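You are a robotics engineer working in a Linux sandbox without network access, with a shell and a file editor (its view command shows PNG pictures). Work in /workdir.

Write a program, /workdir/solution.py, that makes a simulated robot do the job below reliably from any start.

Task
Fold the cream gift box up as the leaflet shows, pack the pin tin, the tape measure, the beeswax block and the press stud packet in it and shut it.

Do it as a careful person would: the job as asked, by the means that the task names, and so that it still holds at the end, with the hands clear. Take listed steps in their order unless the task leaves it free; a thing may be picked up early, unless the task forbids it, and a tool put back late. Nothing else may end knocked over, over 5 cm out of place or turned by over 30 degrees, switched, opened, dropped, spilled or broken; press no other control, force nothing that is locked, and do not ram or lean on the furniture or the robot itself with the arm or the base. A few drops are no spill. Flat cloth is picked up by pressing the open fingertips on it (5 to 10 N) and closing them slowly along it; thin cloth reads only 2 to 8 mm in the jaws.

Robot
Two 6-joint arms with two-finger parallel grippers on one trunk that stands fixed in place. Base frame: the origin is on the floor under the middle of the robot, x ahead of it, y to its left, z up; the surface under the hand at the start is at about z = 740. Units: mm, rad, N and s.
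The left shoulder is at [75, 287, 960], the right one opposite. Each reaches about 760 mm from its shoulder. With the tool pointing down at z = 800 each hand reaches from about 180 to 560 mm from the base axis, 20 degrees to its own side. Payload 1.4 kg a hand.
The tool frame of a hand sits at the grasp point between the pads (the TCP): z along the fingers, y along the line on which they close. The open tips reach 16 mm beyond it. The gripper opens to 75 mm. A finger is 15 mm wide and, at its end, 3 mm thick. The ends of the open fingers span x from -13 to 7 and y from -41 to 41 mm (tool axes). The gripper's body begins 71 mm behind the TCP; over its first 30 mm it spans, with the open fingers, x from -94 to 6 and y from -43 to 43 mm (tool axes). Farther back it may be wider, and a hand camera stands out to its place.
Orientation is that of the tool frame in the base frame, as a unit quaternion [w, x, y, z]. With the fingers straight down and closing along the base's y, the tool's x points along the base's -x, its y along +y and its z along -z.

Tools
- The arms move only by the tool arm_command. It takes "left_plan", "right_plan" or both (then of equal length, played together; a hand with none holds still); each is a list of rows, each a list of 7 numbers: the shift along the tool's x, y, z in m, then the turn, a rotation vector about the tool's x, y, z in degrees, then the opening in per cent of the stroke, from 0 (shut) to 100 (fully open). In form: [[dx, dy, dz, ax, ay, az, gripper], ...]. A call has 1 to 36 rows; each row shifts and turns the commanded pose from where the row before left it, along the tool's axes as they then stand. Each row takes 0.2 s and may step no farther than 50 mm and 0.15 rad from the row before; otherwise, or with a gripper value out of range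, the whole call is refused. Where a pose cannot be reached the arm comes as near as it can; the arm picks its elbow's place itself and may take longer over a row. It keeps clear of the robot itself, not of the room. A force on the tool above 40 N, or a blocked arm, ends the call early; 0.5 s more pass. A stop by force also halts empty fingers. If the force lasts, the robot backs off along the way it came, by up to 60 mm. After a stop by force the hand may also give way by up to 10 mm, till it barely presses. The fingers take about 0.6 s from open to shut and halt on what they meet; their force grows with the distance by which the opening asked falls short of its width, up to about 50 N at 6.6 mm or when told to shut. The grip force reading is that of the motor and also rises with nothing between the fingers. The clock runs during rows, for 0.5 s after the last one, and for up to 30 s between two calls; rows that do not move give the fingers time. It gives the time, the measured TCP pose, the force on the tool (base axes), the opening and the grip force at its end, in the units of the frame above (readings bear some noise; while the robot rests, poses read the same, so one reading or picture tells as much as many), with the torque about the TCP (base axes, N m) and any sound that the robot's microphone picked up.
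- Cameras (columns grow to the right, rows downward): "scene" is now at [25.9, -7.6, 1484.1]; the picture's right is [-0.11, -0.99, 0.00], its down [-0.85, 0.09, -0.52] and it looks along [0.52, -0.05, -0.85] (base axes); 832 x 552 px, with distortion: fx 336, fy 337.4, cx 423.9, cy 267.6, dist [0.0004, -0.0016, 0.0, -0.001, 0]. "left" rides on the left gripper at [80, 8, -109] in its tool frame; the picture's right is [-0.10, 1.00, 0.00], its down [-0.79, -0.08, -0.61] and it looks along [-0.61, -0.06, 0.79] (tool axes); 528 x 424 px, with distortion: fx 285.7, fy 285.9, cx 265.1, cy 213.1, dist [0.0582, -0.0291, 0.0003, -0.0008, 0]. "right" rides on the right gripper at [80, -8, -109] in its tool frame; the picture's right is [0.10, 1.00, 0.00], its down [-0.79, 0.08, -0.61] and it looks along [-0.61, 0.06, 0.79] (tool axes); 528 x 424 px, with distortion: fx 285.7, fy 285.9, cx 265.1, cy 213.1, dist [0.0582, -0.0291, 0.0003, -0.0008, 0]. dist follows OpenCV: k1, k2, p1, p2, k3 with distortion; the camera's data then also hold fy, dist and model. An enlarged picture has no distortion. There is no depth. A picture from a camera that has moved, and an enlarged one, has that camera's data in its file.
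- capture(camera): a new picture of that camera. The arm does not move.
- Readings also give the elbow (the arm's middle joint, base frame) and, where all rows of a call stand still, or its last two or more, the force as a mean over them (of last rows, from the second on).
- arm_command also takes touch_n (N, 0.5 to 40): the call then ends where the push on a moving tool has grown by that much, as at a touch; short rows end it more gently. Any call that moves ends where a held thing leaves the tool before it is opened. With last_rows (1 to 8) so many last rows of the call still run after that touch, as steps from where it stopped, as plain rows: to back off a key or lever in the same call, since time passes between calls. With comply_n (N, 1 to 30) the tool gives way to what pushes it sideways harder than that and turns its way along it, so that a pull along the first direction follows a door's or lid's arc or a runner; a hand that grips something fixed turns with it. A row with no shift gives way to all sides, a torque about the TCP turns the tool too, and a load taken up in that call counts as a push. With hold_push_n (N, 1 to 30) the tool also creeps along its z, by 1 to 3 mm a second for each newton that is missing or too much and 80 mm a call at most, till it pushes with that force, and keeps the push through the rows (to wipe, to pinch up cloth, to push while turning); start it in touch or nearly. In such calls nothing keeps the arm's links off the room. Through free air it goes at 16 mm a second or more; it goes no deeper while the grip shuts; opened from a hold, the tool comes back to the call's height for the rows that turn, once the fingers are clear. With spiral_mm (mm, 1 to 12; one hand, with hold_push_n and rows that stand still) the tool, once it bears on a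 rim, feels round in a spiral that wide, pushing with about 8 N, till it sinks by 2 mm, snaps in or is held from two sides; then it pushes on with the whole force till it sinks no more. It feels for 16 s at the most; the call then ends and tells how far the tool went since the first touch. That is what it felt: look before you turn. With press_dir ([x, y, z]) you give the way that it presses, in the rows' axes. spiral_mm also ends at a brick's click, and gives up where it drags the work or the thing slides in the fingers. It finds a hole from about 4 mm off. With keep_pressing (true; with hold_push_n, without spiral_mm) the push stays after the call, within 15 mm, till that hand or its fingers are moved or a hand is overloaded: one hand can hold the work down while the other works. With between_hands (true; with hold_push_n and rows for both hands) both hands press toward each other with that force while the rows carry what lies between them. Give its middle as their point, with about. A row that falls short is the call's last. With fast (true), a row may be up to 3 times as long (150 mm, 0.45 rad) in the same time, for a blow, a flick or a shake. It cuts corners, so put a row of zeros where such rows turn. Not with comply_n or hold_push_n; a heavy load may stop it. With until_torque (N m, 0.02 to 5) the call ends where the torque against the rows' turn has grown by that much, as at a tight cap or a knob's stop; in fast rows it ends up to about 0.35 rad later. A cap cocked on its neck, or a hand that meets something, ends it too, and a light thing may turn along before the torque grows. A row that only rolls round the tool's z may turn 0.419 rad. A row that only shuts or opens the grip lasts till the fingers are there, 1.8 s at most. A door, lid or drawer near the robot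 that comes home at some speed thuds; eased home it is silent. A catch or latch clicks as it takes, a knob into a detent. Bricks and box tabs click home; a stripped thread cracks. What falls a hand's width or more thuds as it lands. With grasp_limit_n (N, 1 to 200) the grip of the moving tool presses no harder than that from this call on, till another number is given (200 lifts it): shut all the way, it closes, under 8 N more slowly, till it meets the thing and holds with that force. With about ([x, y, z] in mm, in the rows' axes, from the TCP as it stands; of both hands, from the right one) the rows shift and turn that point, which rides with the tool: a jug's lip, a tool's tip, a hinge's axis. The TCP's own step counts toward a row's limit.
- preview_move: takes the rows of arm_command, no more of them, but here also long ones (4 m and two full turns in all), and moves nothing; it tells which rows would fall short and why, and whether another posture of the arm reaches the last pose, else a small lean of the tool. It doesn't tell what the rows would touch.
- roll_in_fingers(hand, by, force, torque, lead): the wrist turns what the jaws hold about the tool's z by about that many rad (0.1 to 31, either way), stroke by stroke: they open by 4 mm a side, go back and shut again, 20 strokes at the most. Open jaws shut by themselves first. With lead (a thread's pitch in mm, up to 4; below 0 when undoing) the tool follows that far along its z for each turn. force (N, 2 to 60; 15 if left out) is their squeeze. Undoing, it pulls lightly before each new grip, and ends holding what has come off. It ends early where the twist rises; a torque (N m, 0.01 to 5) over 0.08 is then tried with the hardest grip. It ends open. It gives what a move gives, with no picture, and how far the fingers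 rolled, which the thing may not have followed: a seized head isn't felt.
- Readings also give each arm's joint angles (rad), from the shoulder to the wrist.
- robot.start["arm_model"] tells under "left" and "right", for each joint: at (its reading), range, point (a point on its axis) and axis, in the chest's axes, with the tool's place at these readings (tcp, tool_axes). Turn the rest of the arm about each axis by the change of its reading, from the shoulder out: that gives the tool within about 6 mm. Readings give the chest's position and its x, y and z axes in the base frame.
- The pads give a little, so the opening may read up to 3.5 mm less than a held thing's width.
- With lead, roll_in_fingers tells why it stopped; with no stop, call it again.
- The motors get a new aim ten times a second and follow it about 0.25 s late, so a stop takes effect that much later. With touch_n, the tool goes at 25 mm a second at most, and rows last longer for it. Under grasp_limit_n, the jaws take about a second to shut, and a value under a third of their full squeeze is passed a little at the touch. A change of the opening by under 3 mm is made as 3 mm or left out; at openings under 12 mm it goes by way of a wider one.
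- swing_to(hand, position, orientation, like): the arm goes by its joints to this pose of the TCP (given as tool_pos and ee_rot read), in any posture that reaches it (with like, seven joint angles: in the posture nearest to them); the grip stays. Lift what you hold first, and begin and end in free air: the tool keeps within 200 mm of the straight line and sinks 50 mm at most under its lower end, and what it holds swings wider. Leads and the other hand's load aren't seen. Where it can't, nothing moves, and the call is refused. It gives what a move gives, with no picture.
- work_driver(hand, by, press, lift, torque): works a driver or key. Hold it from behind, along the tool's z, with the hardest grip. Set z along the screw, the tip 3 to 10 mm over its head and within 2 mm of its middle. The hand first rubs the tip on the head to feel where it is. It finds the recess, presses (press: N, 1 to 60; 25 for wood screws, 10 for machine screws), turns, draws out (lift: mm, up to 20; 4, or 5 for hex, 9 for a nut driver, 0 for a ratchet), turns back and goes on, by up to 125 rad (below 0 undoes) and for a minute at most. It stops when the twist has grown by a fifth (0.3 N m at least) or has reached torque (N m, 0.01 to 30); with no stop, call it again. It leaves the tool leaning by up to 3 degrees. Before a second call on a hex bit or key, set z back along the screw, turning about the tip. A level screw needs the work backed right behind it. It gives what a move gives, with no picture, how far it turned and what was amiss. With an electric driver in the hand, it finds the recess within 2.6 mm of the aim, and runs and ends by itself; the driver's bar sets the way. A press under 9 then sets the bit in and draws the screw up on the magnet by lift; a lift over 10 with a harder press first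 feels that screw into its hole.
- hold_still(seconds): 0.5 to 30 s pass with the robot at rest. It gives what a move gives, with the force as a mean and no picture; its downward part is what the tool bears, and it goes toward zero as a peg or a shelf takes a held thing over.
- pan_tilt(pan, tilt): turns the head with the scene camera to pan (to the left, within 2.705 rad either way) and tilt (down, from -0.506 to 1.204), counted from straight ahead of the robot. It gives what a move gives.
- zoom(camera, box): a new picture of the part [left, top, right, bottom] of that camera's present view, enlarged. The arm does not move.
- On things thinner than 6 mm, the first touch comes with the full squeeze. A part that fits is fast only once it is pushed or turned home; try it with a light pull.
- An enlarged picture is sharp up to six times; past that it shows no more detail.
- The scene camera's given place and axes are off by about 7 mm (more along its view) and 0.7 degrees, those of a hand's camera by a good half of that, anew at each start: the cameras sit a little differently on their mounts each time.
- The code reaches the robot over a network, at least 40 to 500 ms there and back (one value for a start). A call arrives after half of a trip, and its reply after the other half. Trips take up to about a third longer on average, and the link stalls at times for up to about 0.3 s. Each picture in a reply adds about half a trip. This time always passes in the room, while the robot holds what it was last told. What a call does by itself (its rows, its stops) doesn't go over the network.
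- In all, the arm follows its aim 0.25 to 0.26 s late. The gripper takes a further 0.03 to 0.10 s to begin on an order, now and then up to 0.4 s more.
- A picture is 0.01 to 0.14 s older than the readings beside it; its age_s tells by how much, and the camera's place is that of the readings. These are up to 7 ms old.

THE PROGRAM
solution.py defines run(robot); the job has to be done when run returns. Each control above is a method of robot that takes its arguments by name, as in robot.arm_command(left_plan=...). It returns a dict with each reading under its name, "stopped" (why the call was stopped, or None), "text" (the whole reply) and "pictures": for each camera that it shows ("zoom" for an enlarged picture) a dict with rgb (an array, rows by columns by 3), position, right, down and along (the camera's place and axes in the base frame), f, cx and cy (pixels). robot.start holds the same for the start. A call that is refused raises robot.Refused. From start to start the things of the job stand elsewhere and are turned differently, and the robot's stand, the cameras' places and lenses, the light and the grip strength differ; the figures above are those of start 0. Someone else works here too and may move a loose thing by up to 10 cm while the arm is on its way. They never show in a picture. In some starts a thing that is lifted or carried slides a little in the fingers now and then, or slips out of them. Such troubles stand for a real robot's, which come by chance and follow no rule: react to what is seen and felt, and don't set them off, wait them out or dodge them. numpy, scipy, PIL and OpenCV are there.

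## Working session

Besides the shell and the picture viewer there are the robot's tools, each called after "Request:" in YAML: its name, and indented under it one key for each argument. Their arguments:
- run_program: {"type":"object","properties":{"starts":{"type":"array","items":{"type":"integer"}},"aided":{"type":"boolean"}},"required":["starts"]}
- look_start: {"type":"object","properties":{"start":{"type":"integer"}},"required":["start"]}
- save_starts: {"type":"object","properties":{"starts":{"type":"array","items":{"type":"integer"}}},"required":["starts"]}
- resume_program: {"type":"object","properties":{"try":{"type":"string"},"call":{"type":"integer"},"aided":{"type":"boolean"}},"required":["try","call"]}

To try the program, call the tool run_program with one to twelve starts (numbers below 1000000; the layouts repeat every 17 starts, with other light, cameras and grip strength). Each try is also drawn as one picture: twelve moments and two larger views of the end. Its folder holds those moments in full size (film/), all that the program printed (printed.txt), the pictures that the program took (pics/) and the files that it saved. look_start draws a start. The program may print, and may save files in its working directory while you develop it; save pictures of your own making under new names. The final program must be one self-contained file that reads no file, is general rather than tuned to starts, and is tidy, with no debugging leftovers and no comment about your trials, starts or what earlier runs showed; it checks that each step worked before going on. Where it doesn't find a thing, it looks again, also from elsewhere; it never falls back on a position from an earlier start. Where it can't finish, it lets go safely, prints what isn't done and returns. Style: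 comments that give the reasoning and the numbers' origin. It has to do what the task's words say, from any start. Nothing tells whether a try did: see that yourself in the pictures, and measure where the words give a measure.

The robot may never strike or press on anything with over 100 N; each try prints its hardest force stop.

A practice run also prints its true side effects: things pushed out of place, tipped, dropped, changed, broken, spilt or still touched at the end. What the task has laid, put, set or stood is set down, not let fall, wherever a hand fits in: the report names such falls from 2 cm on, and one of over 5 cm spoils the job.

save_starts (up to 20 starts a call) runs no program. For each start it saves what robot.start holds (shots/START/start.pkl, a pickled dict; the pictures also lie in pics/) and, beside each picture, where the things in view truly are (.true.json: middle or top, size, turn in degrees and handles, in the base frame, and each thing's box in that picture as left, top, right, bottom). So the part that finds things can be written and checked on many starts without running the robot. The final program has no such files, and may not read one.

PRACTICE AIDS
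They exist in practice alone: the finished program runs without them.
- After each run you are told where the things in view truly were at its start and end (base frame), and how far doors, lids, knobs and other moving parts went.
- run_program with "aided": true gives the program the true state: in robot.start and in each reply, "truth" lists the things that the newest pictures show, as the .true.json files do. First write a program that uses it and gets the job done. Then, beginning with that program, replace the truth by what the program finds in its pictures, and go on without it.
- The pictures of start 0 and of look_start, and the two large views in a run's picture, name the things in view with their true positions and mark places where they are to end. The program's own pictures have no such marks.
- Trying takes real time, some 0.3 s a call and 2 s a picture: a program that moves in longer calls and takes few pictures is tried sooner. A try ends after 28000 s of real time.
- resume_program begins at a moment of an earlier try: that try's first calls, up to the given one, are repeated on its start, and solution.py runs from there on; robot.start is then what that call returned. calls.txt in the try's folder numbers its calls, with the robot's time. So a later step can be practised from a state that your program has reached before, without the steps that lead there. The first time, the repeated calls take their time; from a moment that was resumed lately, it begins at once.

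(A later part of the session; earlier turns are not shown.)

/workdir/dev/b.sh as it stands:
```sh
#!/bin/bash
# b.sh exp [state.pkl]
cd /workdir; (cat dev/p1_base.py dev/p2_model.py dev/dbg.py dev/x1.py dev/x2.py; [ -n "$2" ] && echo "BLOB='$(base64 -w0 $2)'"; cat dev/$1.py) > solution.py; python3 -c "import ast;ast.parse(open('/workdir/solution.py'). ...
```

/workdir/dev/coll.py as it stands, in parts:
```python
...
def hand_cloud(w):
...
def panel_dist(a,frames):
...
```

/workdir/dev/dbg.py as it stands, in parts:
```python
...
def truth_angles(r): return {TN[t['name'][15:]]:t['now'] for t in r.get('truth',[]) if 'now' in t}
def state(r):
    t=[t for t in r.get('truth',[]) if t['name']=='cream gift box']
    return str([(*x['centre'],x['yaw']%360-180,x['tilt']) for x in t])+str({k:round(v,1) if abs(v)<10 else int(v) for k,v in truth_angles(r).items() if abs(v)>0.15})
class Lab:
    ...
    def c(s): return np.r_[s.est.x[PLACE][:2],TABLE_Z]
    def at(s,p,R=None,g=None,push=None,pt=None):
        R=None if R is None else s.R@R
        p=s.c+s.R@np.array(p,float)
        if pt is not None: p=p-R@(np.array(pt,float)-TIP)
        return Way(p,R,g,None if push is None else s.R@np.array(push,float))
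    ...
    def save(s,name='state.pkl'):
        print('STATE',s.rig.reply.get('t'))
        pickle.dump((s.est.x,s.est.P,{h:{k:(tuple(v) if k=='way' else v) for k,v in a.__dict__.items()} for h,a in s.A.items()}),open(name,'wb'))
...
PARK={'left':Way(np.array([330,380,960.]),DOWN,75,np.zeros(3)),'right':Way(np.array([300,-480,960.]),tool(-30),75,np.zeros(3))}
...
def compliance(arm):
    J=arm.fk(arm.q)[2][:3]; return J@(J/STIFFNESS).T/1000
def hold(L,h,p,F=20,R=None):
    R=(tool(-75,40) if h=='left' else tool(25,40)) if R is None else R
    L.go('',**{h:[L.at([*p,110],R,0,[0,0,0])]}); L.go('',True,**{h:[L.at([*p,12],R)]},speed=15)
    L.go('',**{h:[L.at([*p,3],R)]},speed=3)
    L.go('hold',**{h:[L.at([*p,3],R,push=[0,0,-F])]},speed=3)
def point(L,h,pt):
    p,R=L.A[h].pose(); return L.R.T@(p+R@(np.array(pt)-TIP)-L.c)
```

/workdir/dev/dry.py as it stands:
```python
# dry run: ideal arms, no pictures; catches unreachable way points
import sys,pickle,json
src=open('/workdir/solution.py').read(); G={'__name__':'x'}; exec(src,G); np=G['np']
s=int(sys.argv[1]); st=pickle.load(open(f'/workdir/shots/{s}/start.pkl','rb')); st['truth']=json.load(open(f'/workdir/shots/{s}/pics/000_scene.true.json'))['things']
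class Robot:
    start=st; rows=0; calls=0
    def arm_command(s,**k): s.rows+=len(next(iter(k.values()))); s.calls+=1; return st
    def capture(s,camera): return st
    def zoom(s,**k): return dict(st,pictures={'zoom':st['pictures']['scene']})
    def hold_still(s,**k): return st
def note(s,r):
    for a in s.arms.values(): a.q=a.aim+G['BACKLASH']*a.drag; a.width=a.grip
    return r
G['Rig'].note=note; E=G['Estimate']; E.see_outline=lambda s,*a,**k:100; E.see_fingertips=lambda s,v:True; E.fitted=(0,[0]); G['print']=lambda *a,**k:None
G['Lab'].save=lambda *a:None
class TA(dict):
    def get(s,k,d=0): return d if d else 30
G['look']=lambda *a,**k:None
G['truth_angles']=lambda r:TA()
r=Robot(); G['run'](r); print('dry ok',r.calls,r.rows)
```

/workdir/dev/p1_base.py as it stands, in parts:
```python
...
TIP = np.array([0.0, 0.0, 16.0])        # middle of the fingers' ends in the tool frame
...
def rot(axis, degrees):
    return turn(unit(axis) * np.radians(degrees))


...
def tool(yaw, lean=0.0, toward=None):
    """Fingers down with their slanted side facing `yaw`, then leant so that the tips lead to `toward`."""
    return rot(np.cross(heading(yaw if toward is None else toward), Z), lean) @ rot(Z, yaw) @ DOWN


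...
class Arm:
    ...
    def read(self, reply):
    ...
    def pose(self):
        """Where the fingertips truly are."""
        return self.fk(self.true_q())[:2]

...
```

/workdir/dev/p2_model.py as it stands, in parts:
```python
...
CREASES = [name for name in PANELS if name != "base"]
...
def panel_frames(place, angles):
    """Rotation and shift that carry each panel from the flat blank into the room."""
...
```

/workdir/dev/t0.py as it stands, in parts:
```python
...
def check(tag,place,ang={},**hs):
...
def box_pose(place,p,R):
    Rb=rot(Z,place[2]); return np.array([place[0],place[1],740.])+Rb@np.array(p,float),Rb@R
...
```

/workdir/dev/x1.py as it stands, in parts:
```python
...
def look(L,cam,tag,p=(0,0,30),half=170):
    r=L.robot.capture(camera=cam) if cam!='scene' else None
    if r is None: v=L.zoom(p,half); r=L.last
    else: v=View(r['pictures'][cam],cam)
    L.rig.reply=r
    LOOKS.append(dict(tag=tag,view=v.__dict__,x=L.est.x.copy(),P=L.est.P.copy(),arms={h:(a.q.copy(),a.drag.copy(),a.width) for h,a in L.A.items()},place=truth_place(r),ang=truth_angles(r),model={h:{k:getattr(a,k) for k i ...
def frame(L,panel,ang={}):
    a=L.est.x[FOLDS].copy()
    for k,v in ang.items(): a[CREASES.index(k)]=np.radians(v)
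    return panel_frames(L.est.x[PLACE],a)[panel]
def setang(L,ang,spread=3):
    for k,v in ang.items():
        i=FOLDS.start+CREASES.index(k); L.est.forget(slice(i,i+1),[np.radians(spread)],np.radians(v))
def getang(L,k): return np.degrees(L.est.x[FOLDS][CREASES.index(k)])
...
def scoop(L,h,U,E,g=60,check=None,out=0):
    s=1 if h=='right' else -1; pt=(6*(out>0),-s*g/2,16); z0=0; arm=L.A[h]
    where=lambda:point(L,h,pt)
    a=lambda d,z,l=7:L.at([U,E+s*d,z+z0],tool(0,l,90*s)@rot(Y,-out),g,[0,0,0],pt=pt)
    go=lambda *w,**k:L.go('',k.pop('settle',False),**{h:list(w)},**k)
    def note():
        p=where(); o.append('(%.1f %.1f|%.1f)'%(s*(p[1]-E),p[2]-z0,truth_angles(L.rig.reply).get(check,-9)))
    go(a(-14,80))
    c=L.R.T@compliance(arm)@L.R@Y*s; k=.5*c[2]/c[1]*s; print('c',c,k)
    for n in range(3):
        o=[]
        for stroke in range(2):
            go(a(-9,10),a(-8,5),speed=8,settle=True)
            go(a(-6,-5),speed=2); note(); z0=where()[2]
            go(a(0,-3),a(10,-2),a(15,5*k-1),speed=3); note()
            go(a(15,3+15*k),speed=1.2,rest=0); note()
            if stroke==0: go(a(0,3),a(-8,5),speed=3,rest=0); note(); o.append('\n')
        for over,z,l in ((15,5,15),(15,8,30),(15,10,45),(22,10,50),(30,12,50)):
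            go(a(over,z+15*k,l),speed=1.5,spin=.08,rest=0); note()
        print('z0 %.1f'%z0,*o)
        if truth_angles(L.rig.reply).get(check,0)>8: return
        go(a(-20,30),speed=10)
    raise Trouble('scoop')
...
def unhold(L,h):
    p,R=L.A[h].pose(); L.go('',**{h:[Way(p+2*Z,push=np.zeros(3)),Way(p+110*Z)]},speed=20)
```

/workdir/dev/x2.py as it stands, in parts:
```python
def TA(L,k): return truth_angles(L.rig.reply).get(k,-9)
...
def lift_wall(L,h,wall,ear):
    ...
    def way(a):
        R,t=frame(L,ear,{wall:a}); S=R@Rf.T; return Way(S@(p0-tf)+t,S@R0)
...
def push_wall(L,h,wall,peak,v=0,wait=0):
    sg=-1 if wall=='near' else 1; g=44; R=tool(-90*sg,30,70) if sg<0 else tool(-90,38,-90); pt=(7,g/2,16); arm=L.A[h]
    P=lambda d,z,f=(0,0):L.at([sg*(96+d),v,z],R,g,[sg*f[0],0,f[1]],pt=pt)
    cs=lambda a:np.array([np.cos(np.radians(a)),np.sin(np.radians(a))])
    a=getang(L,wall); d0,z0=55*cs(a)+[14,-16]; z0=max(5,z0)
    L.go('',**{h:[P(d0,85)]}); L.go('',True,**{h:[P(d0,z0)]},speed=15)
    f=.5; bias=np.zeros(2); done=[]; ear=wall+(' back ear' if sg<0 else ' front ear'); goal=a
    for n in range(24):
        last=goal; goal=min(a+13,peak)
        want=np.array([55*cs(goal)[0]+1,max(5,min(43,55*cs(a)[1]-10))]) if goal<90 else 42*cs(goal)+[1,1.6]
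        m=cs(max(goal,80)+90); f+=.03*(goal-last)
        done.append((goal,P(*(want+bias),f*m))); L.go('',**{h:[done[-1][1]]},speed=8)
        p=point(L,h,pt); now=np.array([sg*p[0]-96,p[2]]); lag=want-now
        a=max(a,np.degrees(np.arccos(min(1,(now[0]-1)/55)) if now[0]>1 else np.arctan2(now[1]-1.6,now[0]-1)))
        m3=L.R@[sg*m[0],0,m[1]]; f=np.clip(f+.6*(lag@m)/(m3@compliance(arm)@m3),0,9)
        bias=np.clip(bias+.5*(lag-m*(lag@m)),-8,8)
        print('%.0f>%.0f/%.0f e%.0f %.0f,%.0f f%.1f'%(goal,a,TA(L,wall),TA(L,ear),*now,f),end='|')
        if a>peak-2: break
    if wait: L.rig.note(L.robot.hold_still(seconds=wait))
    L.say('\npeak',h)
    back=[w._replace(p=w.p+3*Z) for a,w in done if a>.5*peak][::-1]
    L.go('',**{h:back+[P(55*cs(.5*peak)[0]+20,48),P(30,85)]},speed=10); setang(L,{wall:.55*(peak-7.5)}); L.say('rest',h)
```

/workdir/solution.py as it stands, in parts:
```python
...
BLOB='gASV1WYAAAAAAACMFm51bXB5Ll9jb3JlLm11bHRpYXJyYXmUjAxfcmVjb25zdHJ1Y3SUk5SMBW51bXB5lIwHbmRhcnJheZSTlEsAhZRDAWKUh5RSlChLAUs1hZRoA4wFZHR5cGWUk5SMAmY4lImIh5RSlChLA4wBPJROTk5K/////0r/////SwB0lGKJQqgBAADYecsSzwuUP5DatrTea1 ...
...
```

View /workdir/m1.png

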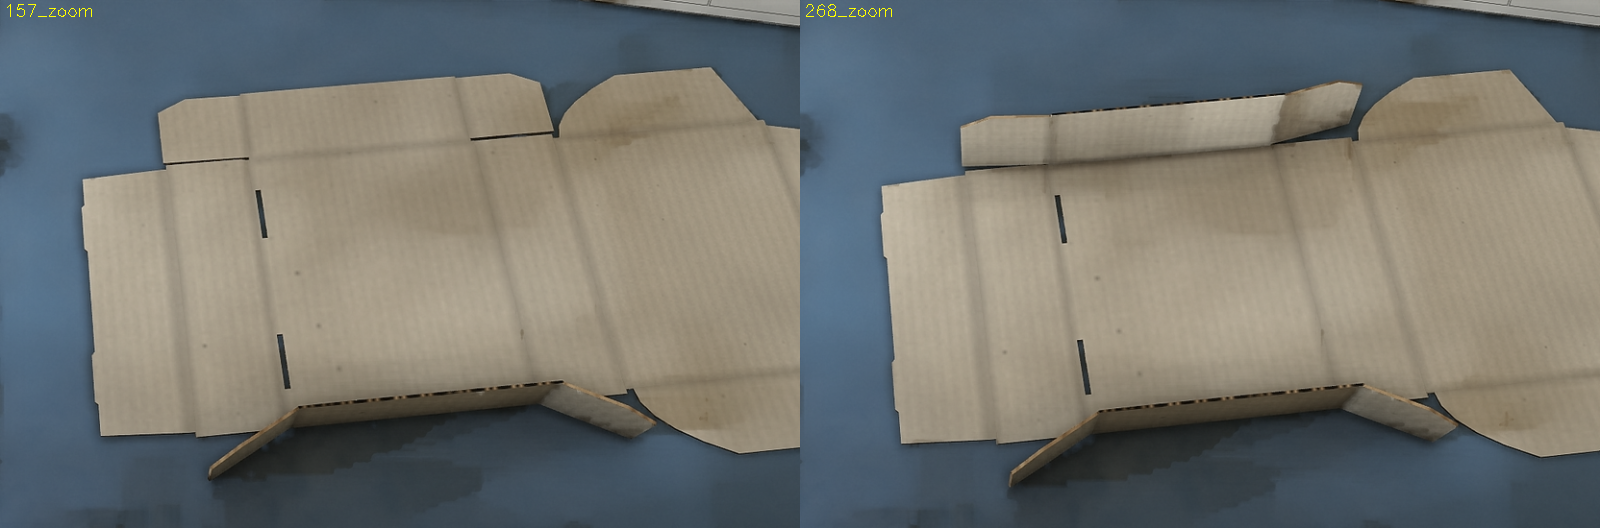

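```bash
cd /workdir
tail -3 runs/036_start1/calls.txt | cut -c1-200
cat > dev/x3.py <<'EOF'
def sounds(L): return [k for k in L.rig.reply.get('text','').split('\n') if 'sound' in k.lower() or 'click' in k.lower()]
def fold_ear(L,h,ear,peak,lean=30,wait=0):
    wall=ear.split()[0]; su=1 if wall=='far' else -1; sv=1 if 'front' in ear else -1; R=tool(-90*sv,lean); arm=L.A[h]; r=38
    out=44*np.cos(np.radians(getang(L,wall))); pt=lambda g:(-6,-su*sv*g/2,16)
    P=lambda du,dv,g,z=36,f=(0,0):L.at([su*(96+out-du),sv*(77.3+dv),z],R,g,[-su*f[0],sv*f[1],0],pt=pt(g))
    def arc(a):
        t=np.radians(a); f=.028*(.45*a+4); du=r*np.sin(t)
        return P(du-4*max(0,np.cos(t))+1*(a>90),r*np.cos(t)+1,np.clip(du+7,20,45),f=(f*max(0,np.cos(t)),-f*np.sin(t)))
    du0=min(-14,59*np.sin(np.radians(getang(L,ear)))-18)
    L.go('',**{h:[P(du0,r,20,85)]}); L.go('',True,**{h:[P(du0,r,20)]},speed=15,); o=ear+': '
    for A in ((0,20,40,60),(75,90),(105,120,135)):
        L.go('',**{h:[arc(a) for a in A]},speed=6); o+='%.0f/%.0f e%s '%(TA(L,ear),TA(L,wall),L.R.T@(arm.pose()[0]-arm.way.p))
    g=3.2+r*np.tan(np.radians(180-peak))
    L.go('',**{h:[P(gg-1.6,-r,gg,f=(0,-.6)) for gg in np.linspace(arm.way.grip,g,4)[1:]]},speed=5,rest=3)
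    d=77.3-sv*point(L,h,pt(arm.width))[1]; o+='\n  pinch %.0f/%.0f w%.1f d%.1f -> %.0f'%(TA(L,ear),TA(L,wall),arm.width,d,180-np.degrees(np.arctan2(arm.width-3.2,d)))
    if wait: L.rig.note(L.robot.hold_still(seconds=wait))
    L.go('',**{h:[arc(a)._replace(push=np.zeros(3)) for a in (135,115,95,75)]+[P(36,16,45,85)]},speed=10); setang(L,{ear:.55*(peak-7.5)})
    print(o,'rest %.1f/%.1f'%(TA(L,ear),TA(L,wall)))
def front_wall(L):
    h='left'; arm=L.A[h]; W=('front','rim','inner','near front ear','far front ear','near','far')
    def go(tag,*w,**k):
        L.go('',k.pop('settle',False),left=list(w),**k); print(tag,' '.join('%.0f'%TA(L,k) for k in W),'e',L.R.T@(arm.pose()[0]-arm.way.p),'w%.1f'%arm.width,*sounds(L))
    scoop(L,h,0,192.5,check='front')
    def P(v,z,lean,g,finger,f=(0,0)): return L.at([0,v,z],tool(0,lean,-90),g,[0,f[0],f[1]],pt=(0,finger*g/2,16))
    def face(a,top,s):
        R,t=frame(L,'inner',{'front':a,'rim':top/2,'inner':top/2}); p=L.R.T@(R@[0,139.4+s,-.8]+t-L.c); n=L.R.T@R[:,2]; return p[1],p[2],n[1:]
    for A in ((15,25,35,45),(55,65),(75,85,90)):
        ws=[]
        for a in A:
            v,z,n=face(a,.4*a,25); ws.append(P(v,z,50,60,1,n*(.45*a+4)*.05))
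        go('up',*ws,speed=8)
    go('back',*[P(*face(a,15,25)[:2],50,60,1) for a in (75,55,35)],P(200,50,50,60,1),speed=15)
    go('ready',P(185,66,40,45,-1),settle=True,speed=15)
    for A in (((45,12),(57,20),(69,28)),((80,36),(90,45)),((90,60),(90,75)),((90,90),),((90,105),),((90,120),),((90,140),),((90,160),)):
        ws=[]
        for a,top in A:
            v,z,n=face(a,top,30); lean=np.interp(top,[20,90,135],[40,20,0]); g=np.clip((82-v)/np.cos(np.radians(lean)),6,45) if top>=90 else 45
            f=n*(.45*top/2+4)*.147 if top>40 else n*(.45*a+4)*.05
            if top>=75: f[0]=-2
            ws.append(P(v+3*(top<80),z,lean,g,-1,f))
        go('roll',*ws,speed=6,rest=2)
    go('pinch',P(74,25,0,6,-1,(-1,-1)),speed=5,rest=3)
    go('pinch',P(76,25,0,0,-1,(-1,-1)),speed=5,rest=3)
    go('open',P(62,25,0,30,-1),speed=8,rest=3)
    go('out',P(62,100,0,30,-1),speed=15)
EOF
sed -i 's#dev/x2.py;#dev/x2.py dev/x3.py;#' dev/b.sh
cat > dev/e15.py <<'EOF'
def work(robot):
    L=Lab(robot,BLOB); at=L.at
    setang(L,{'near':84,'far':83,'near back ear':-27,'near front ear':-27,'far back ear':-11,'far front ear':-5})
    hold(L,'left',(0,60),14,tool(-20,33,-65))
    fold_ear(L,'right','near back ear',160,25); fold_ear(L,'right','far back ear',160,30)
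    L.go('',right=[PARK['right']]); unhold(L,'left'); L.go('',left=[PARK['left']]); look(L,'scene','back ears')
    hold(L,'right',(0,-20),14,tool(0,20,55))
    fold_ear(L,'left','near front ear',160,25); fold_ear(L,'left','far front ear',160,33)
    L.go('',left=[at([0,170,120],tool(0,10,-90),75)]); look(L,'left','ears'); look(L,'scene','ears'); L.save('s1.pkl')
    front_wall(L)
    L.go('',left=[PARK['left']]); unhold(L,'right'); L.go('',right=[PARK['right']]); look(L,'scene','front'); L.save()
EOF
dev/b.sh e15 runs/036_start1/state.pkl; python3 dev/dry.py 1
cat > /tmp/c.py <<'EOF'
exec(open('/workdir/dev/t0.py').read())
pl=(386,-109,9); W={'near':85,'far':85}; W2={**W,'near back ear':84,'far back ear':84}
for su in (-1,1):
  for du,dv,g in ((-45,38,20),(38,0,45),(15,-38,17)):
    check(f'back{su}',pl,W,right=((su*(96-du),-77-dv,36),tool(90,27+3*su),g,(-6,su*g/2,16)),left=((0,60,2),tool(-20,33,-65),0))
    for hv,R in ((-20,tool(0,20,55)),(-50,tool(0,20,55))):
      check(f'  front{su} {hv}',pl,W2,left=((su*(96-du),77+dv,36),tool(-90,29+4*su),g,(-6,-su*g/2,16)),right=((0,hv,2),R,0))
for hv,R in ((-20,tool(0,20,55)),(-50,tool(0,20,55)),(-50,tool(0,30,70))):
  check('roll',pl,W2,left=((0,46,58),tool(0,20,-90),40,(0,-20,16)),right=((0,hv,2),R,0))
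  check('roll',pl,W2,left=((0,55,35),tool(0,0,-90),27,(0,-13,16)),right=((0,hv,2),R,0))
EOF
python3 /tmp/c.py | sed 's/[lr]\[[^]]*\]//g'
```

```text
219 480.6 s arm_command
220 484.1 s arm_command
221 484.5 s zoom
dry ok 75 649
back-1:    lbox=19(cam-near front ear)
  front-1 -20:    lslab=19(body)
  front-1 -50:    lslab=19(body)
back-1:    lbox=19(cam-near front ear)
  front-1 -20:    hands=45(finger-body)
  front-1 -50:    
back-1:    lbox=19(cam-near front ear)
  front-1 -20:    hands=26(wrist-wrist)
  front-1 -50:    hands=48(finger-body)
back1:    rleaf=9(finger) lbox=19(cam-near front ear)
  front1 -20:    
  front1 -50:    
back1:    lbox=19(cam-near front ear)
  front1 -20:    hands=56(finger-body)
  front1 -50:    
back1:    hands=52(body-finger) lbox=19(cam-near front ear)
  front1 -20:    hands=22(finger-body)
  front1 -50:    hands=48(finger-body)
roll:    hands=48(finger-body)
roll:    hands=17(wrist-wrist)
roll:    
roll:    hands=49(wrist-wrist)
roll:    
roll:    
```

```bash
cd /workdir; cat >> dev/t0.py <<'EOF'
def fingers(place,ang,h,p,R,w,pt=None,skip=('base',)):
    p,R=box_pose(place,p,R)
    if pt is not None: p=p-R@(np.array(pt,float)-TIP)
    a=hand_cloud(w)[0]; c=np.c_[p+(a[:,:3]-TIP)@R.T,a[:,3]]
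    fr=panel_frames([place[0],place[1],np.radians(place[2])],np.radians([ang.get(k,0) for k in CREASES]))
    return min((round(d),k) for k,d in panel_dist(c,{k:v for k,v in fr.items() if k not in skip}).items())
EOF
cat > /tmp/c.py <<'EOF'
exec(open('/workdir/dev/t0.py').read())
pl=(386,-109,9); W={'near':85,'far':85}; W2={**W,'near back ear':84,'far back ear':84}
for hu,hv,R in ((-15,-45,tool(0,28,70)),(-20,-45,tool(20,28,70)),(-10,-50,tool(45,28,70)),(-25,-40,tool(10,25,70))):
  print(hu,hv,fingers(pl,W2,'right',(hu,hv,2),R,0))
  for su in (-1,1): check(f'  front{su}',pl,W2,left=((su*(96-15),77-38,36),tool(-90,29+4*su),17,(-6,-su*8,16)),right=((hu,hv,2),R,0))
  check('  roll',pl,W2,left=((0,55,35),tool(0,0,-90),27,(0,-13,16)),right=((hu,hv,2),R,0))
EOF
python3 /tmp/c.py | sed 's/[lr]\[[^]]*\]//g'
```

```text
-15 -45 (8, 'far back ear')
  front-1:    hands=53(finger-body)
  front1:    
  roll:    
-20 -45 (11, 'near back ear')
  front-1:    hands=48(finger-body)
  front1:    hands=40(finger-body)
  roll:    hands=42(body-body)
-10 -50 (17, 'near back ear')
  front-1:    hands=41(finger-body)
  front1:    hands=44(finger-body)
  roll:    hands=26(body-body)
-25 -40 (4, 'near back ear')
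  front-1:    hands=41(finger-body)
  front1:    hands=40(finger-body)
  roll:    hands=44(body-body)
```

```bash
cd /workdir; sed -i "s/hold(L,'right',(0,-20),14,tool(0,20,55))/hold(L,'right',(-15,-45),14,tool(10,28,70))/" dev/e15.py; dev/b.sh e15 runs/036_start1/state.pkl; python3 dev/dry.py 1
```

```text
dry ok 75 648
```

Request:
resume_program:
  try: "036_start1"
  call: 221
  aided: true

```text
start 1: the program crashed; ended at 581 s after 40 calls; force stops 0; side effects: kit box is still touched; picture: runs/037_start1/film.png
truly, at the start (base frame, mm): cream gift box middle [390.0, -72.0, 741.0], turned -171.0 degrees; pin tin middle [363.0, 257.0, 749.0], turned -130.0 degrees; cream gift box inside top [390.0, -73.0, 742.0], turned -171.0 degrees; tape measure middle [277.0, 201.0, 750.0], turned 71.0 degrees; beeswax block middle [636.0, 234.0, 749.0], turned 78.0 degrees; press stud packet middle [453.0, 190.0, 749.0], turned 133.0 degrees; cream gift box right front ear middle [251.0, 14.0, 741.0], turned to -0.0 degrees (shut 90.0, open 0.0); cream gift box right side middle [268.0, -91.0, 741.0], turned to 0.0 degrees (shut 90.0, open 0.0); cream gift box front wall middle [373.0, 34.0, 741.0], turned to -0.0 degrees (shut 90.0, open 0.0); cream gift box inner wall middle [364.0, 93.0, 741.0], turned to -0.0 degrees (shut 90.0, open 0.0); cream gift box wall top middle [368.0, 64.0, 741.0], turned to -0.0 degrees (shut 90.0, open 0.0); cream gift box right back ear middle [285.0, -196.0, 741.0], turned to 0.0 degrees (shut 90.0, open 0.0); cream gift box back wall middle [407.0, -177.0, 741.0], turned to -0.0 degrees (shut 90.0, open 0.0); cream gift box left front ear middle [495.0, 53.0, 741.0], turned to -0.0 degrees (shut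 90.0, open 0.0); cream gift box left side middle [512.0, -52.0, 741.0], turned to 0.0 degrees (shut 90.0, open 0.0); cream gift box right lid wing middle [311.0, -301.0, 741.0], turned to 0.0 degrees (shut 90.0, open 0.0)
truly, at the end (base frame, mm): cream gift box middle [379.0, -112.0, 741.0], turned -171.0 degrees; pin tin middle [363.0, 257.0, 749.0], turned -130.0 degrees; cream gift box inside top [379.0, -113.0, 742.0], turned -171.0 degrees; tape measure middle [277.0, 201.0, 750.0], turned 71.0 degrees; beeswax block middle [636.0, 234.0, 749.0], turned 78.0 degrees; press stud packet middle [453.0, 190.0, 749.0], turned 133.0 degrees; cream gift box back wall middle [396.0, -218.0, 741.0], turned to 0.0 degrees (shut 90.0, open 0.0); cream gift box right front ear middle [252.0, -28.0, 767.0], turned to -27.0 degrees (shut 90.0, open 0.0); cream gift box right side middle [281.0, -128.0, 768.0], turned to 84.4 degrees (shut 90.0, open 0.0); cream gift box right back ear middle [299.0, -233.0, 768.0], turned to 0.8 degrees (shut 90.0, open 0.0); cream gift box left side middle [476.0, -96.0, 768.0], turned to 83.5 degrees (shut 90.0, open 0.0); cream gift box left back ear middle [493.0, -201.0, 768.0], turned to 1.5 degrees (shut 90.0, open 0.0); cream gift box front wall middle [361.0, -6.0, 741.0], turned to 0.8 degrees (shut 90.0, open 0.0); cream gift box lid middle [412.0, -320.0, 741.0], turned to -0.0 degrees (shut 90.0, open 0.0); cream gift box wall top middle [357.0, 24.0, 742.0], turned to 0.3 degrees (shut 90.0, open 0.0); cream gift box inner wall middle [352.0, 53.0, 742.0], turned to 0.1 degrees (shut 90.0, open 0.0)
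truly, parts that move: cream gift box right front ear turns from 90 (shut) to 0 (open) degrees: -0 at the start, -38 to -0 on the way, -27 at the end; cream gift box right side turns from 90 (shut) to 0 (open) degrees: 0 at the start, 0 to 154.1 on the way, 84.4 at the end; cream gift box front wall turns from 90 (shut) to 0 (open) degrees: -0 at the start, -6.8 to 2.1 on the way, 0.8 at the end; cream gift box inner wall turns from 90 (shut) to 0 (open) degrees: -0 at the start, -0 to 0.1 on the way, 0.1 at the end; cream gift box wall top turns from 90 (shut) to 0 (open) degrees: -0 at the start, -0 to 4.9 on the way, 0.3 at the end; cream gift box right back ear turns from 90 (shut) to 0 (open) degrees: 0 at the start, -38.3 to 37.7 on the way, 0.8 at the end; cream gift box back wall turns from 90 (shut) to 0 (open) degrees: -0 at the start, -8.3 to 1.7 on the way, 0 at the end; cream gift box left front ear turns from 90 (shut) to 0 (open) degrees: -0 at the start, -28.1 to 37.4 on the way, -4.7 at the end
hold l:[-3.  64.5  0.2] e[-3.   4.5 -2.8] F[-1  2 19] w0  [(379.0, -112.0, 741.0, 9.0, 0)]{'rim': 0.3, 'far front ear': -4.8, 'near front ear': -27, 'near': 84, 'far': 83, 'near back ear': -26, 'far back ear': -11}
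near back ear: 18/115 e[-6.6 -6.6  0.8] 14/126 e[-13.4  -5.1   1. ] 0/129 e[-1.9  2.6  0.6] 
  pinch 0/115 w16.8 d39.5 -> 161 rest 0.8/84.4
far back ear: 15/108 e[10.2 -4.7 -0.5] 13/116 e[16.2 -4.4  3. ] 1/112 e[12.3  4.8  6.6] 
  pinch 1/102 w17.2 d40.4 -> 161 rest 1.5/83.6
   zoom [(379.0, -112.0, 741.0, 9.0, 0)]{'near back ear': 0.8, 'far back ear': 1.5, 'near': 84, 'rim': 0.3}
hold r:[-14.2 -45.8   1. ] e[ 0.8 -0.8 -2. ] F[-1  1 16] w0  [(379.0, -112.0, 741.0, 9.0, 0)]{'near': 84, 'near back ear': 0.8, 'far': 83, 'far back ear': 1.5, 'front': 0.8, 'near front ear': -27, 'rim': 0.3}
Traceback (most recent call last):
  File "solution.py", line 569, in run
    try: work(robot)
         ~~~~^^^^^^^
  File "solution.py", line 783, in work
    fold_ear(L,'left','near front ear',160,25); fold_ear(L,'left','far front ear',160,33)
    ~~~~~~~~^^^^^^^^^^^^^^^^^^^^^^^^^^^^^^^^^^
  File "solution.py", line 739, in fold_ear
    L.go('',**{h:[P(du0,r,20,85)]}); L.go('',True,**{h:[P(du0,r,20)]},speed=15,); o=ear+': '
    ~~~~^^^^^^^^^^^^^^^^^^^^^^^^^^^
  File "solution.py", line 537, in go
    s.rig.move(**kw); hs=[h for h in SIDES if h in kw]
    ~~~~~~~~~~^^^^^^
  File "solution.py", line 206, in move
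    raise Trouble(reply["stopped"] or [k for k in reply["text"].split("\n") if "out of reach" in k][0])
<run_path>.Trouble: left hand out of reach, approached as far as the arm can: row 15 (row 15: the arm would meet the robot's body; short by 21.0 mm and 0.07 rad)
```

```bash
cd /workdir; python3 - <<'EOF'
s=open('dev/x3.py').read()
i=s.index('def fold_ear'); j=s.index('def front_wall')
s=s[:i]+'''def fold_ear(L,h,ear,peak,lean=30,wait=0):
    wall=ear.split()[0]; su=1 if wall=='far' else -1; sv=1 if 'front' in ear else -1; arm=L.A[h]; o=ear+': '
    cs=lambda a:np.array([np.sin(np.radians(a)),np.cos(np.radians(a))])
    def P(d,z,g,finger,R,f=(0,0)): return L.at([su*(96+z*np.cos(np.radians(getang(L,wall)))-d[0]),sv*(77.3+d[1]),z],R,g,[-su*f[0],sv*f[1],0],pt=(-6,finger*su*sv*g/2,16))
    def go(*w,**k):
        nonlocal o
        L.go('',k.pop('settle',False),**{h:list(w)},**k); o+='%.0f/%.0f e%.0f,%.0f,%.0f | '%(TA(L,ear),TA(L,wall),*(L.R.T@(arm.pose()[0]-arm.way.p)))
    force=lambda a,r:1.1/r*(.45*a+8)*cs(a+90)
    if getang(L,ear)<40:
        R=rot(Y,10*su)@tool(-90*sv,38); first=lambda a:P(44*cs(a),15,70,1,R,force(a,44))
        du0=min(-14,59*cs(getang(L,ear))[0]-12)
        L.go('',**{h:[P((du0,44),85,70,1,R)]}); go(P((du0,44),15,70,1,R),speed=15,settle=True)
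        for A in ((0,15,30),(45,60),(75,90,100)): go(*[first(a) for a in A],speed=6)
        L.go('',**{h:[first(a)._replace(push=np.zeros(3)) for a in (80,60,40)]+[P((26,42),75,70,1,R)]},speed=12); o+='rest %.0f\\n  '%TA(L,ear)
    R=tool(-90*sv,lean); r=38
    L.go('',**{h:[P((28,50),75,45,-1,R)]}); go(P((28,50),34,45,-1,R),speed=15,settle=True)
    arc=lambda a:P(r*cs(a),34,np.clip(r*cs(a)[0]+7,20,45),-1,R,force(a,r)*[a<90,1])
    for A in ((60,75,90),(105,120,135)): go(*[arc(a) for a in A],speed=6)
    g=3.2+r*np.tan(np.radians(180-peak))
    go(*[P((gg-1.6,-r),34,gg,-1,R,(0,-.6)) for gg in np.linspace(arm.way.grip,g,4)[1:]],speed=5,rest=3)
    d=77.3-sv*point(L,h,(-6,0,16))[1]; o+='w%.1f d%.1f -> %.0f'%(arm.width,d,180-np.degrees(np.arctan2(arm.width-3.2,d)))
    if wait: L.rig.note(L.robot.hold_still(seconds=wait))
    L.go('',**{h:[arc(a)._replace(push=np.zeros(3)) for a in (135,115,95,75)]+[P((36,16),85,45,-1,R)]},speed=10); setang(L,{ear:.55*(peak-7.5)})
    print(o,'rest %.1f/%.1f'%(TA(L,ear),TA(L,wall)))
'''+s[j:]
open('dev/x3.py','w').write(s)
EOF
dev/b.sh e15 runs/036_start1/state.pkl; python3 dev/dry.py 1
cat > /tmp/c.py <<'EOF'
exec(open('/workdir/dev/t0.py').read())
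pl=(386,-109,9); W={'near':85,'far':85}; W2={**W,'near back ear':84,'far back ear':84}
for su in (-1,1):
  for du,dv in ((-39,44),(44,-8)):
    R=rot(Y,10*su)@tool(90,38); print((R@Z).round(2)*100)
    check(f'back{su}',pl,W,right=((su*(96-du),-77-dv,15),R,70,(-6,-su*35,16)),left=((0,60,2),tool(-20,33,-65),0))
    check(f'  front{su}',pl,W2,left=((su*(96-du),77+dv,15),rot(Y,10*su)@tool(-90,38),70,(-6,su*35,16)),right=((-15,-45,2),tool(10,28,70),0))
EOF
python3 /tmp/c.py | sed 's/[lr]\[[^]]*\]//g'
```

```text
[ 14.  62. -78.]
back-1:    lbox=19(cam-near front ear)
  front-1:    
[ 14.  62. -78.]
back-1:    lbox=19(cam-near front ear)
  front-1:    
[-14.  62. -78.]
back1:    rleaf=10(finger) lbox=19(cam-near front ear)
  front1:    
[-14.  62. -78.]
back1:    lbox=19(cam-near front ear)
  front1:    Traceback (most recent call last):
  File "/workdir/dev/dry.py", line 20, in <module>
    r=Robot(); G['run'](r); print('dry ok',r.calls,r.rows)
               ~~~~~~~~^^^
  File "<string>", line 569, in run
  File "<string>", line 787, in work
  File "<string>", line 742, in fold_ear
  File "<string>", line 537, in go
  File "<string>", line 187, in move
  File "<string>", line 153, in commands
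x.Trouble: the right arm would pass a joint's end at [ 500. -219.  827.]
```

```bash
cd /workdir; cat > /tmp/c.py <<'EOF'
exec(open('/workdir/dev/t0.py').read())
print(A['right'].limits.T*57.3)
pl=(386,-109,9)
for z in (15,85):
  for tilt in (10,5):
    check(f'{z} {tilt}',pl,{},right=((110,-121,z),rot(Y,tilt)@tool(90,38),70,(-6,-35,16)))
    check(f'{z} {tilt}',pl,{},left=((110,121,z),rot(Y,tilt)@tool(-90,38),70,(-6,35,16)))
EOF
python3 /tmp/c.py
```

```text
[[-148.  -88.    2.  -88.    2. -118.]
 [ 173.  118.  175.   88.  178.  118.]]
15 10: r[   1.   60.   66.   70.   54. -100.]  
15 10: l[ 26.  47.  92.  24.  54. -46.]  
15 5: r[   1.   55.   76.   61.   53. -101.]  
15 5: l[ 27.  44.  98.  17.  57. -46.]  
85 10: r[   1.   54.   61.   81.   54. -100.]  
85 10: l[ 26.  39.  87.  36.  54. -46.]  
85 5: r[   1.   49.   71.   72.   53. -101.]  
85 5: l[ 27.  36.  94.  29.  57. -46.]  
```

```bash
cd /workdir; sed -i 's/R=rot(Y,10\*su)@tool(-90\*sv,38)/R=rot(Y,7.5*su-1.5)@tool(-90*sv,38)/; s/P((du0,44),85,70,1,R)/P((du0,44),75,70,1,R)/' dev/x3.py; dev/b.sh e15 runs/036_start1/state.pkl; python3 dev/dry.py 1
```

```text
dry ok 95 794
```

Request:
resume_program:
  try: "036_start1"
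  call: 221
  aided: true

```text
start 1: the program ran to its end; ended at 789 s after 135 calls; force stops 0; side effects: none; picture: runs/038_start1/film.png
truly, at the start (base frame, mm): cream gift box middle [390.0, -72.0, 741.0], turned -171.0 degrees; pin tin middle [363.0, 257.0, 749.0], turned -130.0 degrees; cream gift box inside top [390.0, -73.0, 742.0], turned -171.0 degrees; tape measure middle [277.0, 201.0, 750.0], turned 71.0 degrees; beeswax block middle [636.0, 234.0, 749.0], turned 78.0 degrees; press stud packet middle [453.0, 190.0, 749.0], turned 133.0 degrees; cream gift box right front ear middle [251.0, 14.0, 741.0], turned to -0.0 degrees (shut 90.0, open 0.0); cream gift box right side middle [268.0, -91.0, 741.0], turned to 0.0 degrees (shut 90.0, open 0.0); cream gift box front wall middle [373.0, 34.0, 741.0], turned to -0.0 degrees (shut 90.0, open 0.0); cream gift box inner wall middle [364.0, 93.0, 741.0], turned to -0.0 degrees (shut 90.0, open 0.0); cream gift box wall top middle [368.0, 64.0, 741.0], turned to -0.0 degrees (shut 90.0, open 0.0); cream gift box right back ear middle [285.0, -196.0, 741.0], turned to 0.0 degrees (shut 90.0, open 0.0); cream gift box back wall middle [407.0, -177.0, 741.0], turned to -0.0 degrees (shut 90.0, open 0.0); cream gift box left front ear middle [495.0, 53.0, 741.0], turned to -0.0 degrees (shut 90.0, open 0.0); cream gift box left side middle [512.0, -52.0, 741.0], turned to 0.0 degrees (shut 90.0, open 0.0); cream gift box right lid wing middle [311.0, -301.0, 741.0], turned to 0.0 degrees (shut 90.0, open 0.0)
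truly, at the end (base frame, mm): cream gift box middle [377.0, -108.0, 741.0], turned -170.0 degrees; pin tin middle [363.0, 257.0, 749.0], turned -130.0 degrees; cream gift box inside top [377.0, -109.0, 742.0], turned -170.0 degrees; tape measure middle [277.0, 201.0, 750.0], turned 71.0 degrees; beeswax block middle [636.0, 234.0, 749.0], turned 78.0 degrees; press stud packet middle [453.0, 190.0, 749.0], turned 133.0 degrees; cream gift box right lid wing middle [302.0, -339.0, 741.0], turned to 0.1 degrees (shut 90.0, open 0.0); cream gift box lid flap middle [430.0, -414.0, 741.0], turned to 0.0 degrees (shut 90.0, open 0.0); cream gift box lid middle [413.0, -316.0, 741.0], turned to -0.0 degrees (shut 90.0, open 0.0); cream gift box right back ear middle [311.0, -213.0, 776.0], turned to 60.3 degrees (shut 90.0, open 0.0); cream gift box back wall middle [396.0, -214.0, 741.0], turned to 0.0 degrees (shut 90.0, open 0.0); cream gift box left lid wing middle [526.0, -300.0, 741.0], turned to 0.1 degrees (shut 90.0, open 0.0); cream gift box left back ear middle [475.0, -184.0, 776.0], turned to 60.6 degrees (shut 90.0, open 0.0); cream gift box right side middle [272.0, -126.0, 766.0], turned to 67.0 degrees (shut 90.0, open 0.0); cream gift box inner wall middle [360.0, -11.0, 826.0], turned to 1.5 degrees (shut 90.0, open 0.0); cream gift box wall top middle [361.0, -16.0, 797.0], turned to 1.5 degrees (shut 90.0, open 0.0)
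truly, parts that move: cream gift box right front ear turns from 90 (shut) to 0 (open) degrees: -0 at the start, -27.2 to 158.6 on the way, 92.3 at the end; cream gift box right side turns from 90 (shut) to 0 (open) degrees: 0 at the start, 0 to 90.8 on the way, 67 at the end; cream gift box front wall turns from 90 (shut) to 0 (open) degrees: -0 at the start, -0 to 135 on the way, 76.1 at the end; cream gift box inner wall turns from 90 (shut) to 0 (open) degrees: -0 at the start, -0.7 to 10.4 on the way, 1.5 at the end; cream gift box wall top turns from 90 (shut) to 0 (open) degrees: -0 at the start, -0.8 to 12.1 on the way, 1.5 at the end; cream gift box right back ear turns from 90 (shut) to 0 (open) degrees: 0 at the start, -26.8 to 114.4 on the way, 60.3 at the end; cream gift box back wall turns from 90 (shut) to 0 (open) degrees: -0 at the start, -0.1 to -0 on the way, 0 at the end; cream gift box left front ear turns from 90 (shut) to 0 (open) degrees: -0 at the start, -4.8 to 163.7 on the way, 91.6 at the end
 38/84 e3,-0,0 | 70/84 e8,2,2 | 114/83 e-1,6,1 | rest 59
  59/83 e-2,0,-1 | 89/83 e6,-6,3 | 96/85 e7,-30,5 | 109/91 e6,-40,5 | w16.8 d-2.1 -> 81 rest 60.7/82.9
far back ear: -11/-9 e-3,0,-1 | 23/-9 e-1,-1,-2 | 58/-9 e-3,-0,-2 | 111/83 e1,2,-1 | rest 57
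  57/80 e-3,1,-2 | 93/79 e-5,-2,-3 | 99/77 e-0,-24,-3 | 102/80 e4,-33,-2 | w17.2 d5.3 -> 111 rest 60.9/81.5
   zoom [(379.0, -107.0, 741.0, 10.0, 0)]{'near back ear': 60, 'far back ear': 60, 'near': 83, 'rim': 0.3}
hold r:[-18.1 -45.5   1.2] e[-3.1 -0.5 -1.8] F[ 1 -1 15] w0  [(379.0, -107.0, 741.0, 10.0, 0)]{'near back ear': 60, 'near': 83, 'far back ear': 60, 'far': 81, 'front': 0.2, 'near front ear': -26, 'rim': 0.3}
near front ear: -27/83 e-2,1,-2 | 37/85 e0,-2,0 | 68/86 e-1,-3,1 | 116/87 e-1,-6,3 | rest 59
  59/84 e-0,2,0 | 94/82 e-1,5,3 | 99/76 e-7,32,3 | 102/76 e-14,44,3 | w17.2 d-5.4 -> 69 rest 68.1/82.2
far front ear: -5/82 e1,-1,-0 | 28/83 e-0,1,-2 | 64/84 e-1,-1,-1 | 119/82 e3,-5,6 | rest 62
  62/81 e-0,0,0 | 109/79 e0,-9,5 | 143/77 e-1,-7,5 | 164/82 e-1,-4,3 | w17.2 d41.9 -> 162 rest 88.6/78.2
   zoom [(378.0, -108.0, 741.0, 10.0, 0)]{'near back ear': 60, 'near': 82, 'far back ear': 60, 'far': 78, 'rim': 0.2, 'front': 0.2, 'near front ear': 68, 'far front ear': 88}
STATE None
c [ 1.6 -6.1  1.3] 0.10928853932089701
z0 -1.3 (-4.6 -1.5|0.2) (-1.5 0.1|0.1) (-1.5 2.2|1.2) (-8.3 3.0|0.3) 
 (-8.4 0.2|0.3) (-1.5 -0.1|0.3) (-1.5 0.7|0.6) (-0.9 2.3|1.5) (-0.5 1.9|1.6) (5.7 5.6|5.1) (11.3 2.9|4.6) (24.8 8.6|9.7)
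up 48 7 6 74 89 74 78 e [-0.6 -0.4 -1.6] w60.1
up 72 6 6 83 89 73 78 e [-0.3 -1.4  1.1] w60.1
up 97 7 5 114 123 73 78 e [-1.1  1.7 -4.8] w60.1
back 47 1 1 73 89 73 78 e [ 0.2  2.8 -2. ] w60.1
ready 47 1 1 73 89 73 78 e [-0.6 -0.2 -1.1] w44.9
roll 82 2 2 87 89 72 78 e [ 1.7 -6.1  6.3] w44.9
roll 100 10 8 120 126 72 76 e [ 0.8 -2.8  3.3] w44.9
roll 112 9 8 140 143 68 70 e [ 1.5 -8.2  5. ] w44.9
roll 118 11 10 146 151 67 68 e [ 1.6 -8.   4.9] w38.2
roll 123 12 10 154 157 64 66 e [  1.9 -13.1   7.2] w38.2
roll 129 12 10 159 160 62 63 e [  2.1 -17.9   8.3] w33.1
roll 132 12 9 159 159 58 59 e [  2.  -23.2  13.1] w27.3
roll 135 2 2 157 157 53 54 e [  1.9 -20.7  11.8] w18.3
pinch 118 1 1 133 134 54 55 e [ 2.  -3.2  2.2] w6.6
pinch 107 1 1 119 120 57 58 e [ 1.1 -1.7  4.2] w0.0
open 114 -1 -1 132 132 60 60 e [ 0.4 10.1  3.6] w30.0
out 97 2 2 108 108 66 66 e [ 4.2  7.6 -2.4] w30.0
   zoom [(377.0, -108.0, 741.0, 10.0, 0)]{'near back ear': 60, 'far back ear': 60, 'near': 67, 'inner': 1.5, 'rim': 1.5}
STATE None
```

```bash
cd /workdir
python3 - <<'EOF'
s=open('dev/x3.py').read()
i=s.index("    R=tool(-90*sv,lean); r=38"); j=s.index('def front_wall')
s=s[:i]+'''    R=tool(-90*sv,lean); r=38; setang(L,{wall:90})
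    L.go('',**{h:[P((28,50),75,62,-1,R)]}); go(P((28,50),30,62,-1,R),speed=15,settle=True)
    arc=lambda a:P(r*cs(a),30,62 if a<105 else r*cs(a)[0]-1,-1,R,force(a,r)*[a<90,1])
    for A in ((60,75,90,104),(110,),(122,135)): go(*[arc(a) for a in A],speed=6,rest=2)
    g=3.2+r*np.tan(np.radians(180-peak))
    go(*[P((gg,-r),30,gg,-1,R,(0,-.6)) for gg in np.linspace(arm.way.grip,g,4)[1:]],speed=5,rest=3)
    d=77.3-sv*point(L,h,(-6,0,16))[1]; o+='w%.1f d%.1f -> %.0f'%(arm.width,d,180-np.degrees(np.arctan2(arm.width-3.2,d)))
    if wait: L.rig.note(L.robot.hold_still(seconds=wait))
    go(*[arc(a)._replace(push=np.zeros(3)) for a in (135,122,110)],speed=8)
    L.go('',**{h:[arc(a)._replace(push=np.zeros(3)) for a in (95,70)]+[P((36,16),85,62,-1,R)]},speed=10); setang(L,{ear:.55*(peak-7.5)})
    print(o,'rest %.1f/%.1f'%(TA(L,ear),TA(L,wall)))
'''+s[j:]
i=s.index("    go('ready'")
s=s[:i].replace("(75,85,90)","(72,80)").replace(".4*a,25",".2*a,25")+'''    go('ready',P(195,74,40,52,-1),settle=True,speed=15)
    ws=[]
    for a,top in ((45,8),(57,12),(69,16),(80,20),(88,24)):
        v,z,n=face(a,top,38); ws.append(P(v+3,z,40,52,-1,n*(.45*a+4)*.042))
    go('lean',*ws,speed=6,rest=2)
    N=2.; a=24; C=np.array([77.2,55.8]); goal=a
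    for _ in range(26):
        last=goal; goal=min(a+14,166); N+=.02*(goal-last); v,z,n=face(90,goal,np.interp(goal,[120,160],[38,30])); lean=np.interp(goal,[20,90,135],[40,20,0])
        g=np.clip((81-v)/np.cos(np.radians(lean)),6,60) if goal>=85 else 60
        f=N*n; f[0]=min(f[0],-2)
        go('roll %.0f N%.1f'%(goal,N),P(v+3*(goal<80),z,lean,g,-1,f),speed=6,rest=1)
        p=point(L,h,(0,-arm.width/2,16))[1:]; a=max(a,np.degrees(np.arctan2(C[0]-p[0],p[1]-C[1]))%360+4)
        m=L.R@np.r_[0,n]; N=np.clip(N+.6*((np.array([v,z])-p)@n)/(m@compliance(arm)@m),0,14)
        if a>160 or TA(L,'front')>108: break
    if TA(L,'front')<108:
        go('pinch',P(74,25,0,6,-1,(-1,-1)),speed=5,rest=3)
        go('pinch',P(76,25,0,0,-1,(-1,-1)),speed=5,rest=3)
        go('open',P(62,25,0,30,-1),speed=8,rest=3)
    go('out',P(82,130,0,30,-1),speed=15)
'''
open('dev/x3.py','w').write(s)
s=open('dev/x1.py').read()
s=s.replace("k=.5*c[2]/c[1]*s; print('c',c,k)","k=.5*c[2]/c[1]*s; O=4+2.7*abs(c[1])")
s=s.replace("a(10,-2),a(15,5*k-1)","a(10,-2),a(O,(O-10)*k-1)").replace("go(a(15,3+15*k),speed=1.2","go(a(O,2.5+O*k),speed=1.2").replace("((15,5,15),(15,8,30),(15,10,45),(22,10,50),(30,12,50))","((O,4,15),(O,7,30),(O,9,45),(O+7,10,50),(32,12,50))").replace("z+15*k,l","z+min(O,15)*k,l").replace("range(3):\n        o=[]","range(5):\n        o=[]")
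open('dev/x1.py','w').write(s)
EOF
cat > dev/e16.py <<'EOF'
def wall(L,h,name,v):
    peak=156
    for _ in range(3):
        push_wall(L,h,name,peak,v,20); r=TA(L,name); setang(L,{name:r})
        if r>88.5: break
        peak=min(172,peak+(89-r)/.55)
def work(robot):
    L=Lab(robot,BLOB); at=L.at
    hold(L,'left',(30,45),14,tool(-20,33,-65))
    lift_wall(L,'right','near','near back ear'); wall(L,'right','near',-25)
    L.go('',right=[PARK['right']]); unhold(L,'left'); L.go('',left=[PARK['left']]); look(L,'scene','near up')
    hold(L,'right',(-30,-45),14,tool(0,28,55))
    lift_wall(L,'left','far','far front ear'); wall(L,'left','far',25)
    L.go('',left=[PARK['left']]); unhold(L,'right'); L.go('',right=[PARK['right']]); look(L,'scene','walls up'); L.save('s1.pkl')
    setang(L,{k:v for k,v in truth_angles(L.rig.reply).items()}); setang(L,{'near front ear':-30,'far front ear':-20})
    hold(L,'left',(0,60),14,tool(-20,33,-65))
    fold_ear(L,'right','near back ear',160,30); fold_ear(L,'right','far back ear',160,30)
    L.go('',right=[PARK['right']]); unhold(L,'left'); L.go('',left=[PARK['left']]); look(L,'scene','back ears')
    hold(L,'right',(-15,-45),14,tool(10,28,70))
    fold_ear(L,'left','near front ear',162,30); fold_ear(L,'left','far front ear',162,33)
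    L.go('',left=[at([0,170,120],tool(0,10,-90),75)]); look(L,'left','ears'); look(L,'scene','ears'); L.save('s2.pkl')
    front_wall(L)
    L.go('',left=[PARK['left']]); unhold(L,'right'); L.go('',right=[PARK['right']]); look(L,'scene','front'); L.save()
EOF
sed -i "s/print('%.0f>%.0f\/%.0f e%.0f %.0f,%.0f f%.1f'%(goal,a,TA(L,wall),TA(L,ear),\*now,f),end='|')/print('%.0f\/%.0f f%.1f'%(a,TA(L,wall),f),end='|')/" dev/x2.py
dev/b.sh e16 runs/027_start1/state.pkl; python3 dev/dry.py 1
```

```text
Traceback (most recent call last):
  File "/workdir/dev/dry.py", line 20, in <module>
    r=Robot(); G['run'](r); print('dry ok',r.calls,r.rows)
               ~~~~~~~~^^^
  File "<string>", line 569, in run
  File "<string>", line 806, in work
  File "<string>", line 742, in fold_ear
  File "<string>", line 537, in go
  File "<string>", line 187, in move
  File "<string>", line 146, in commands
x.Trouble: the right hand cannot reach [ 553. -211.  815.]
```

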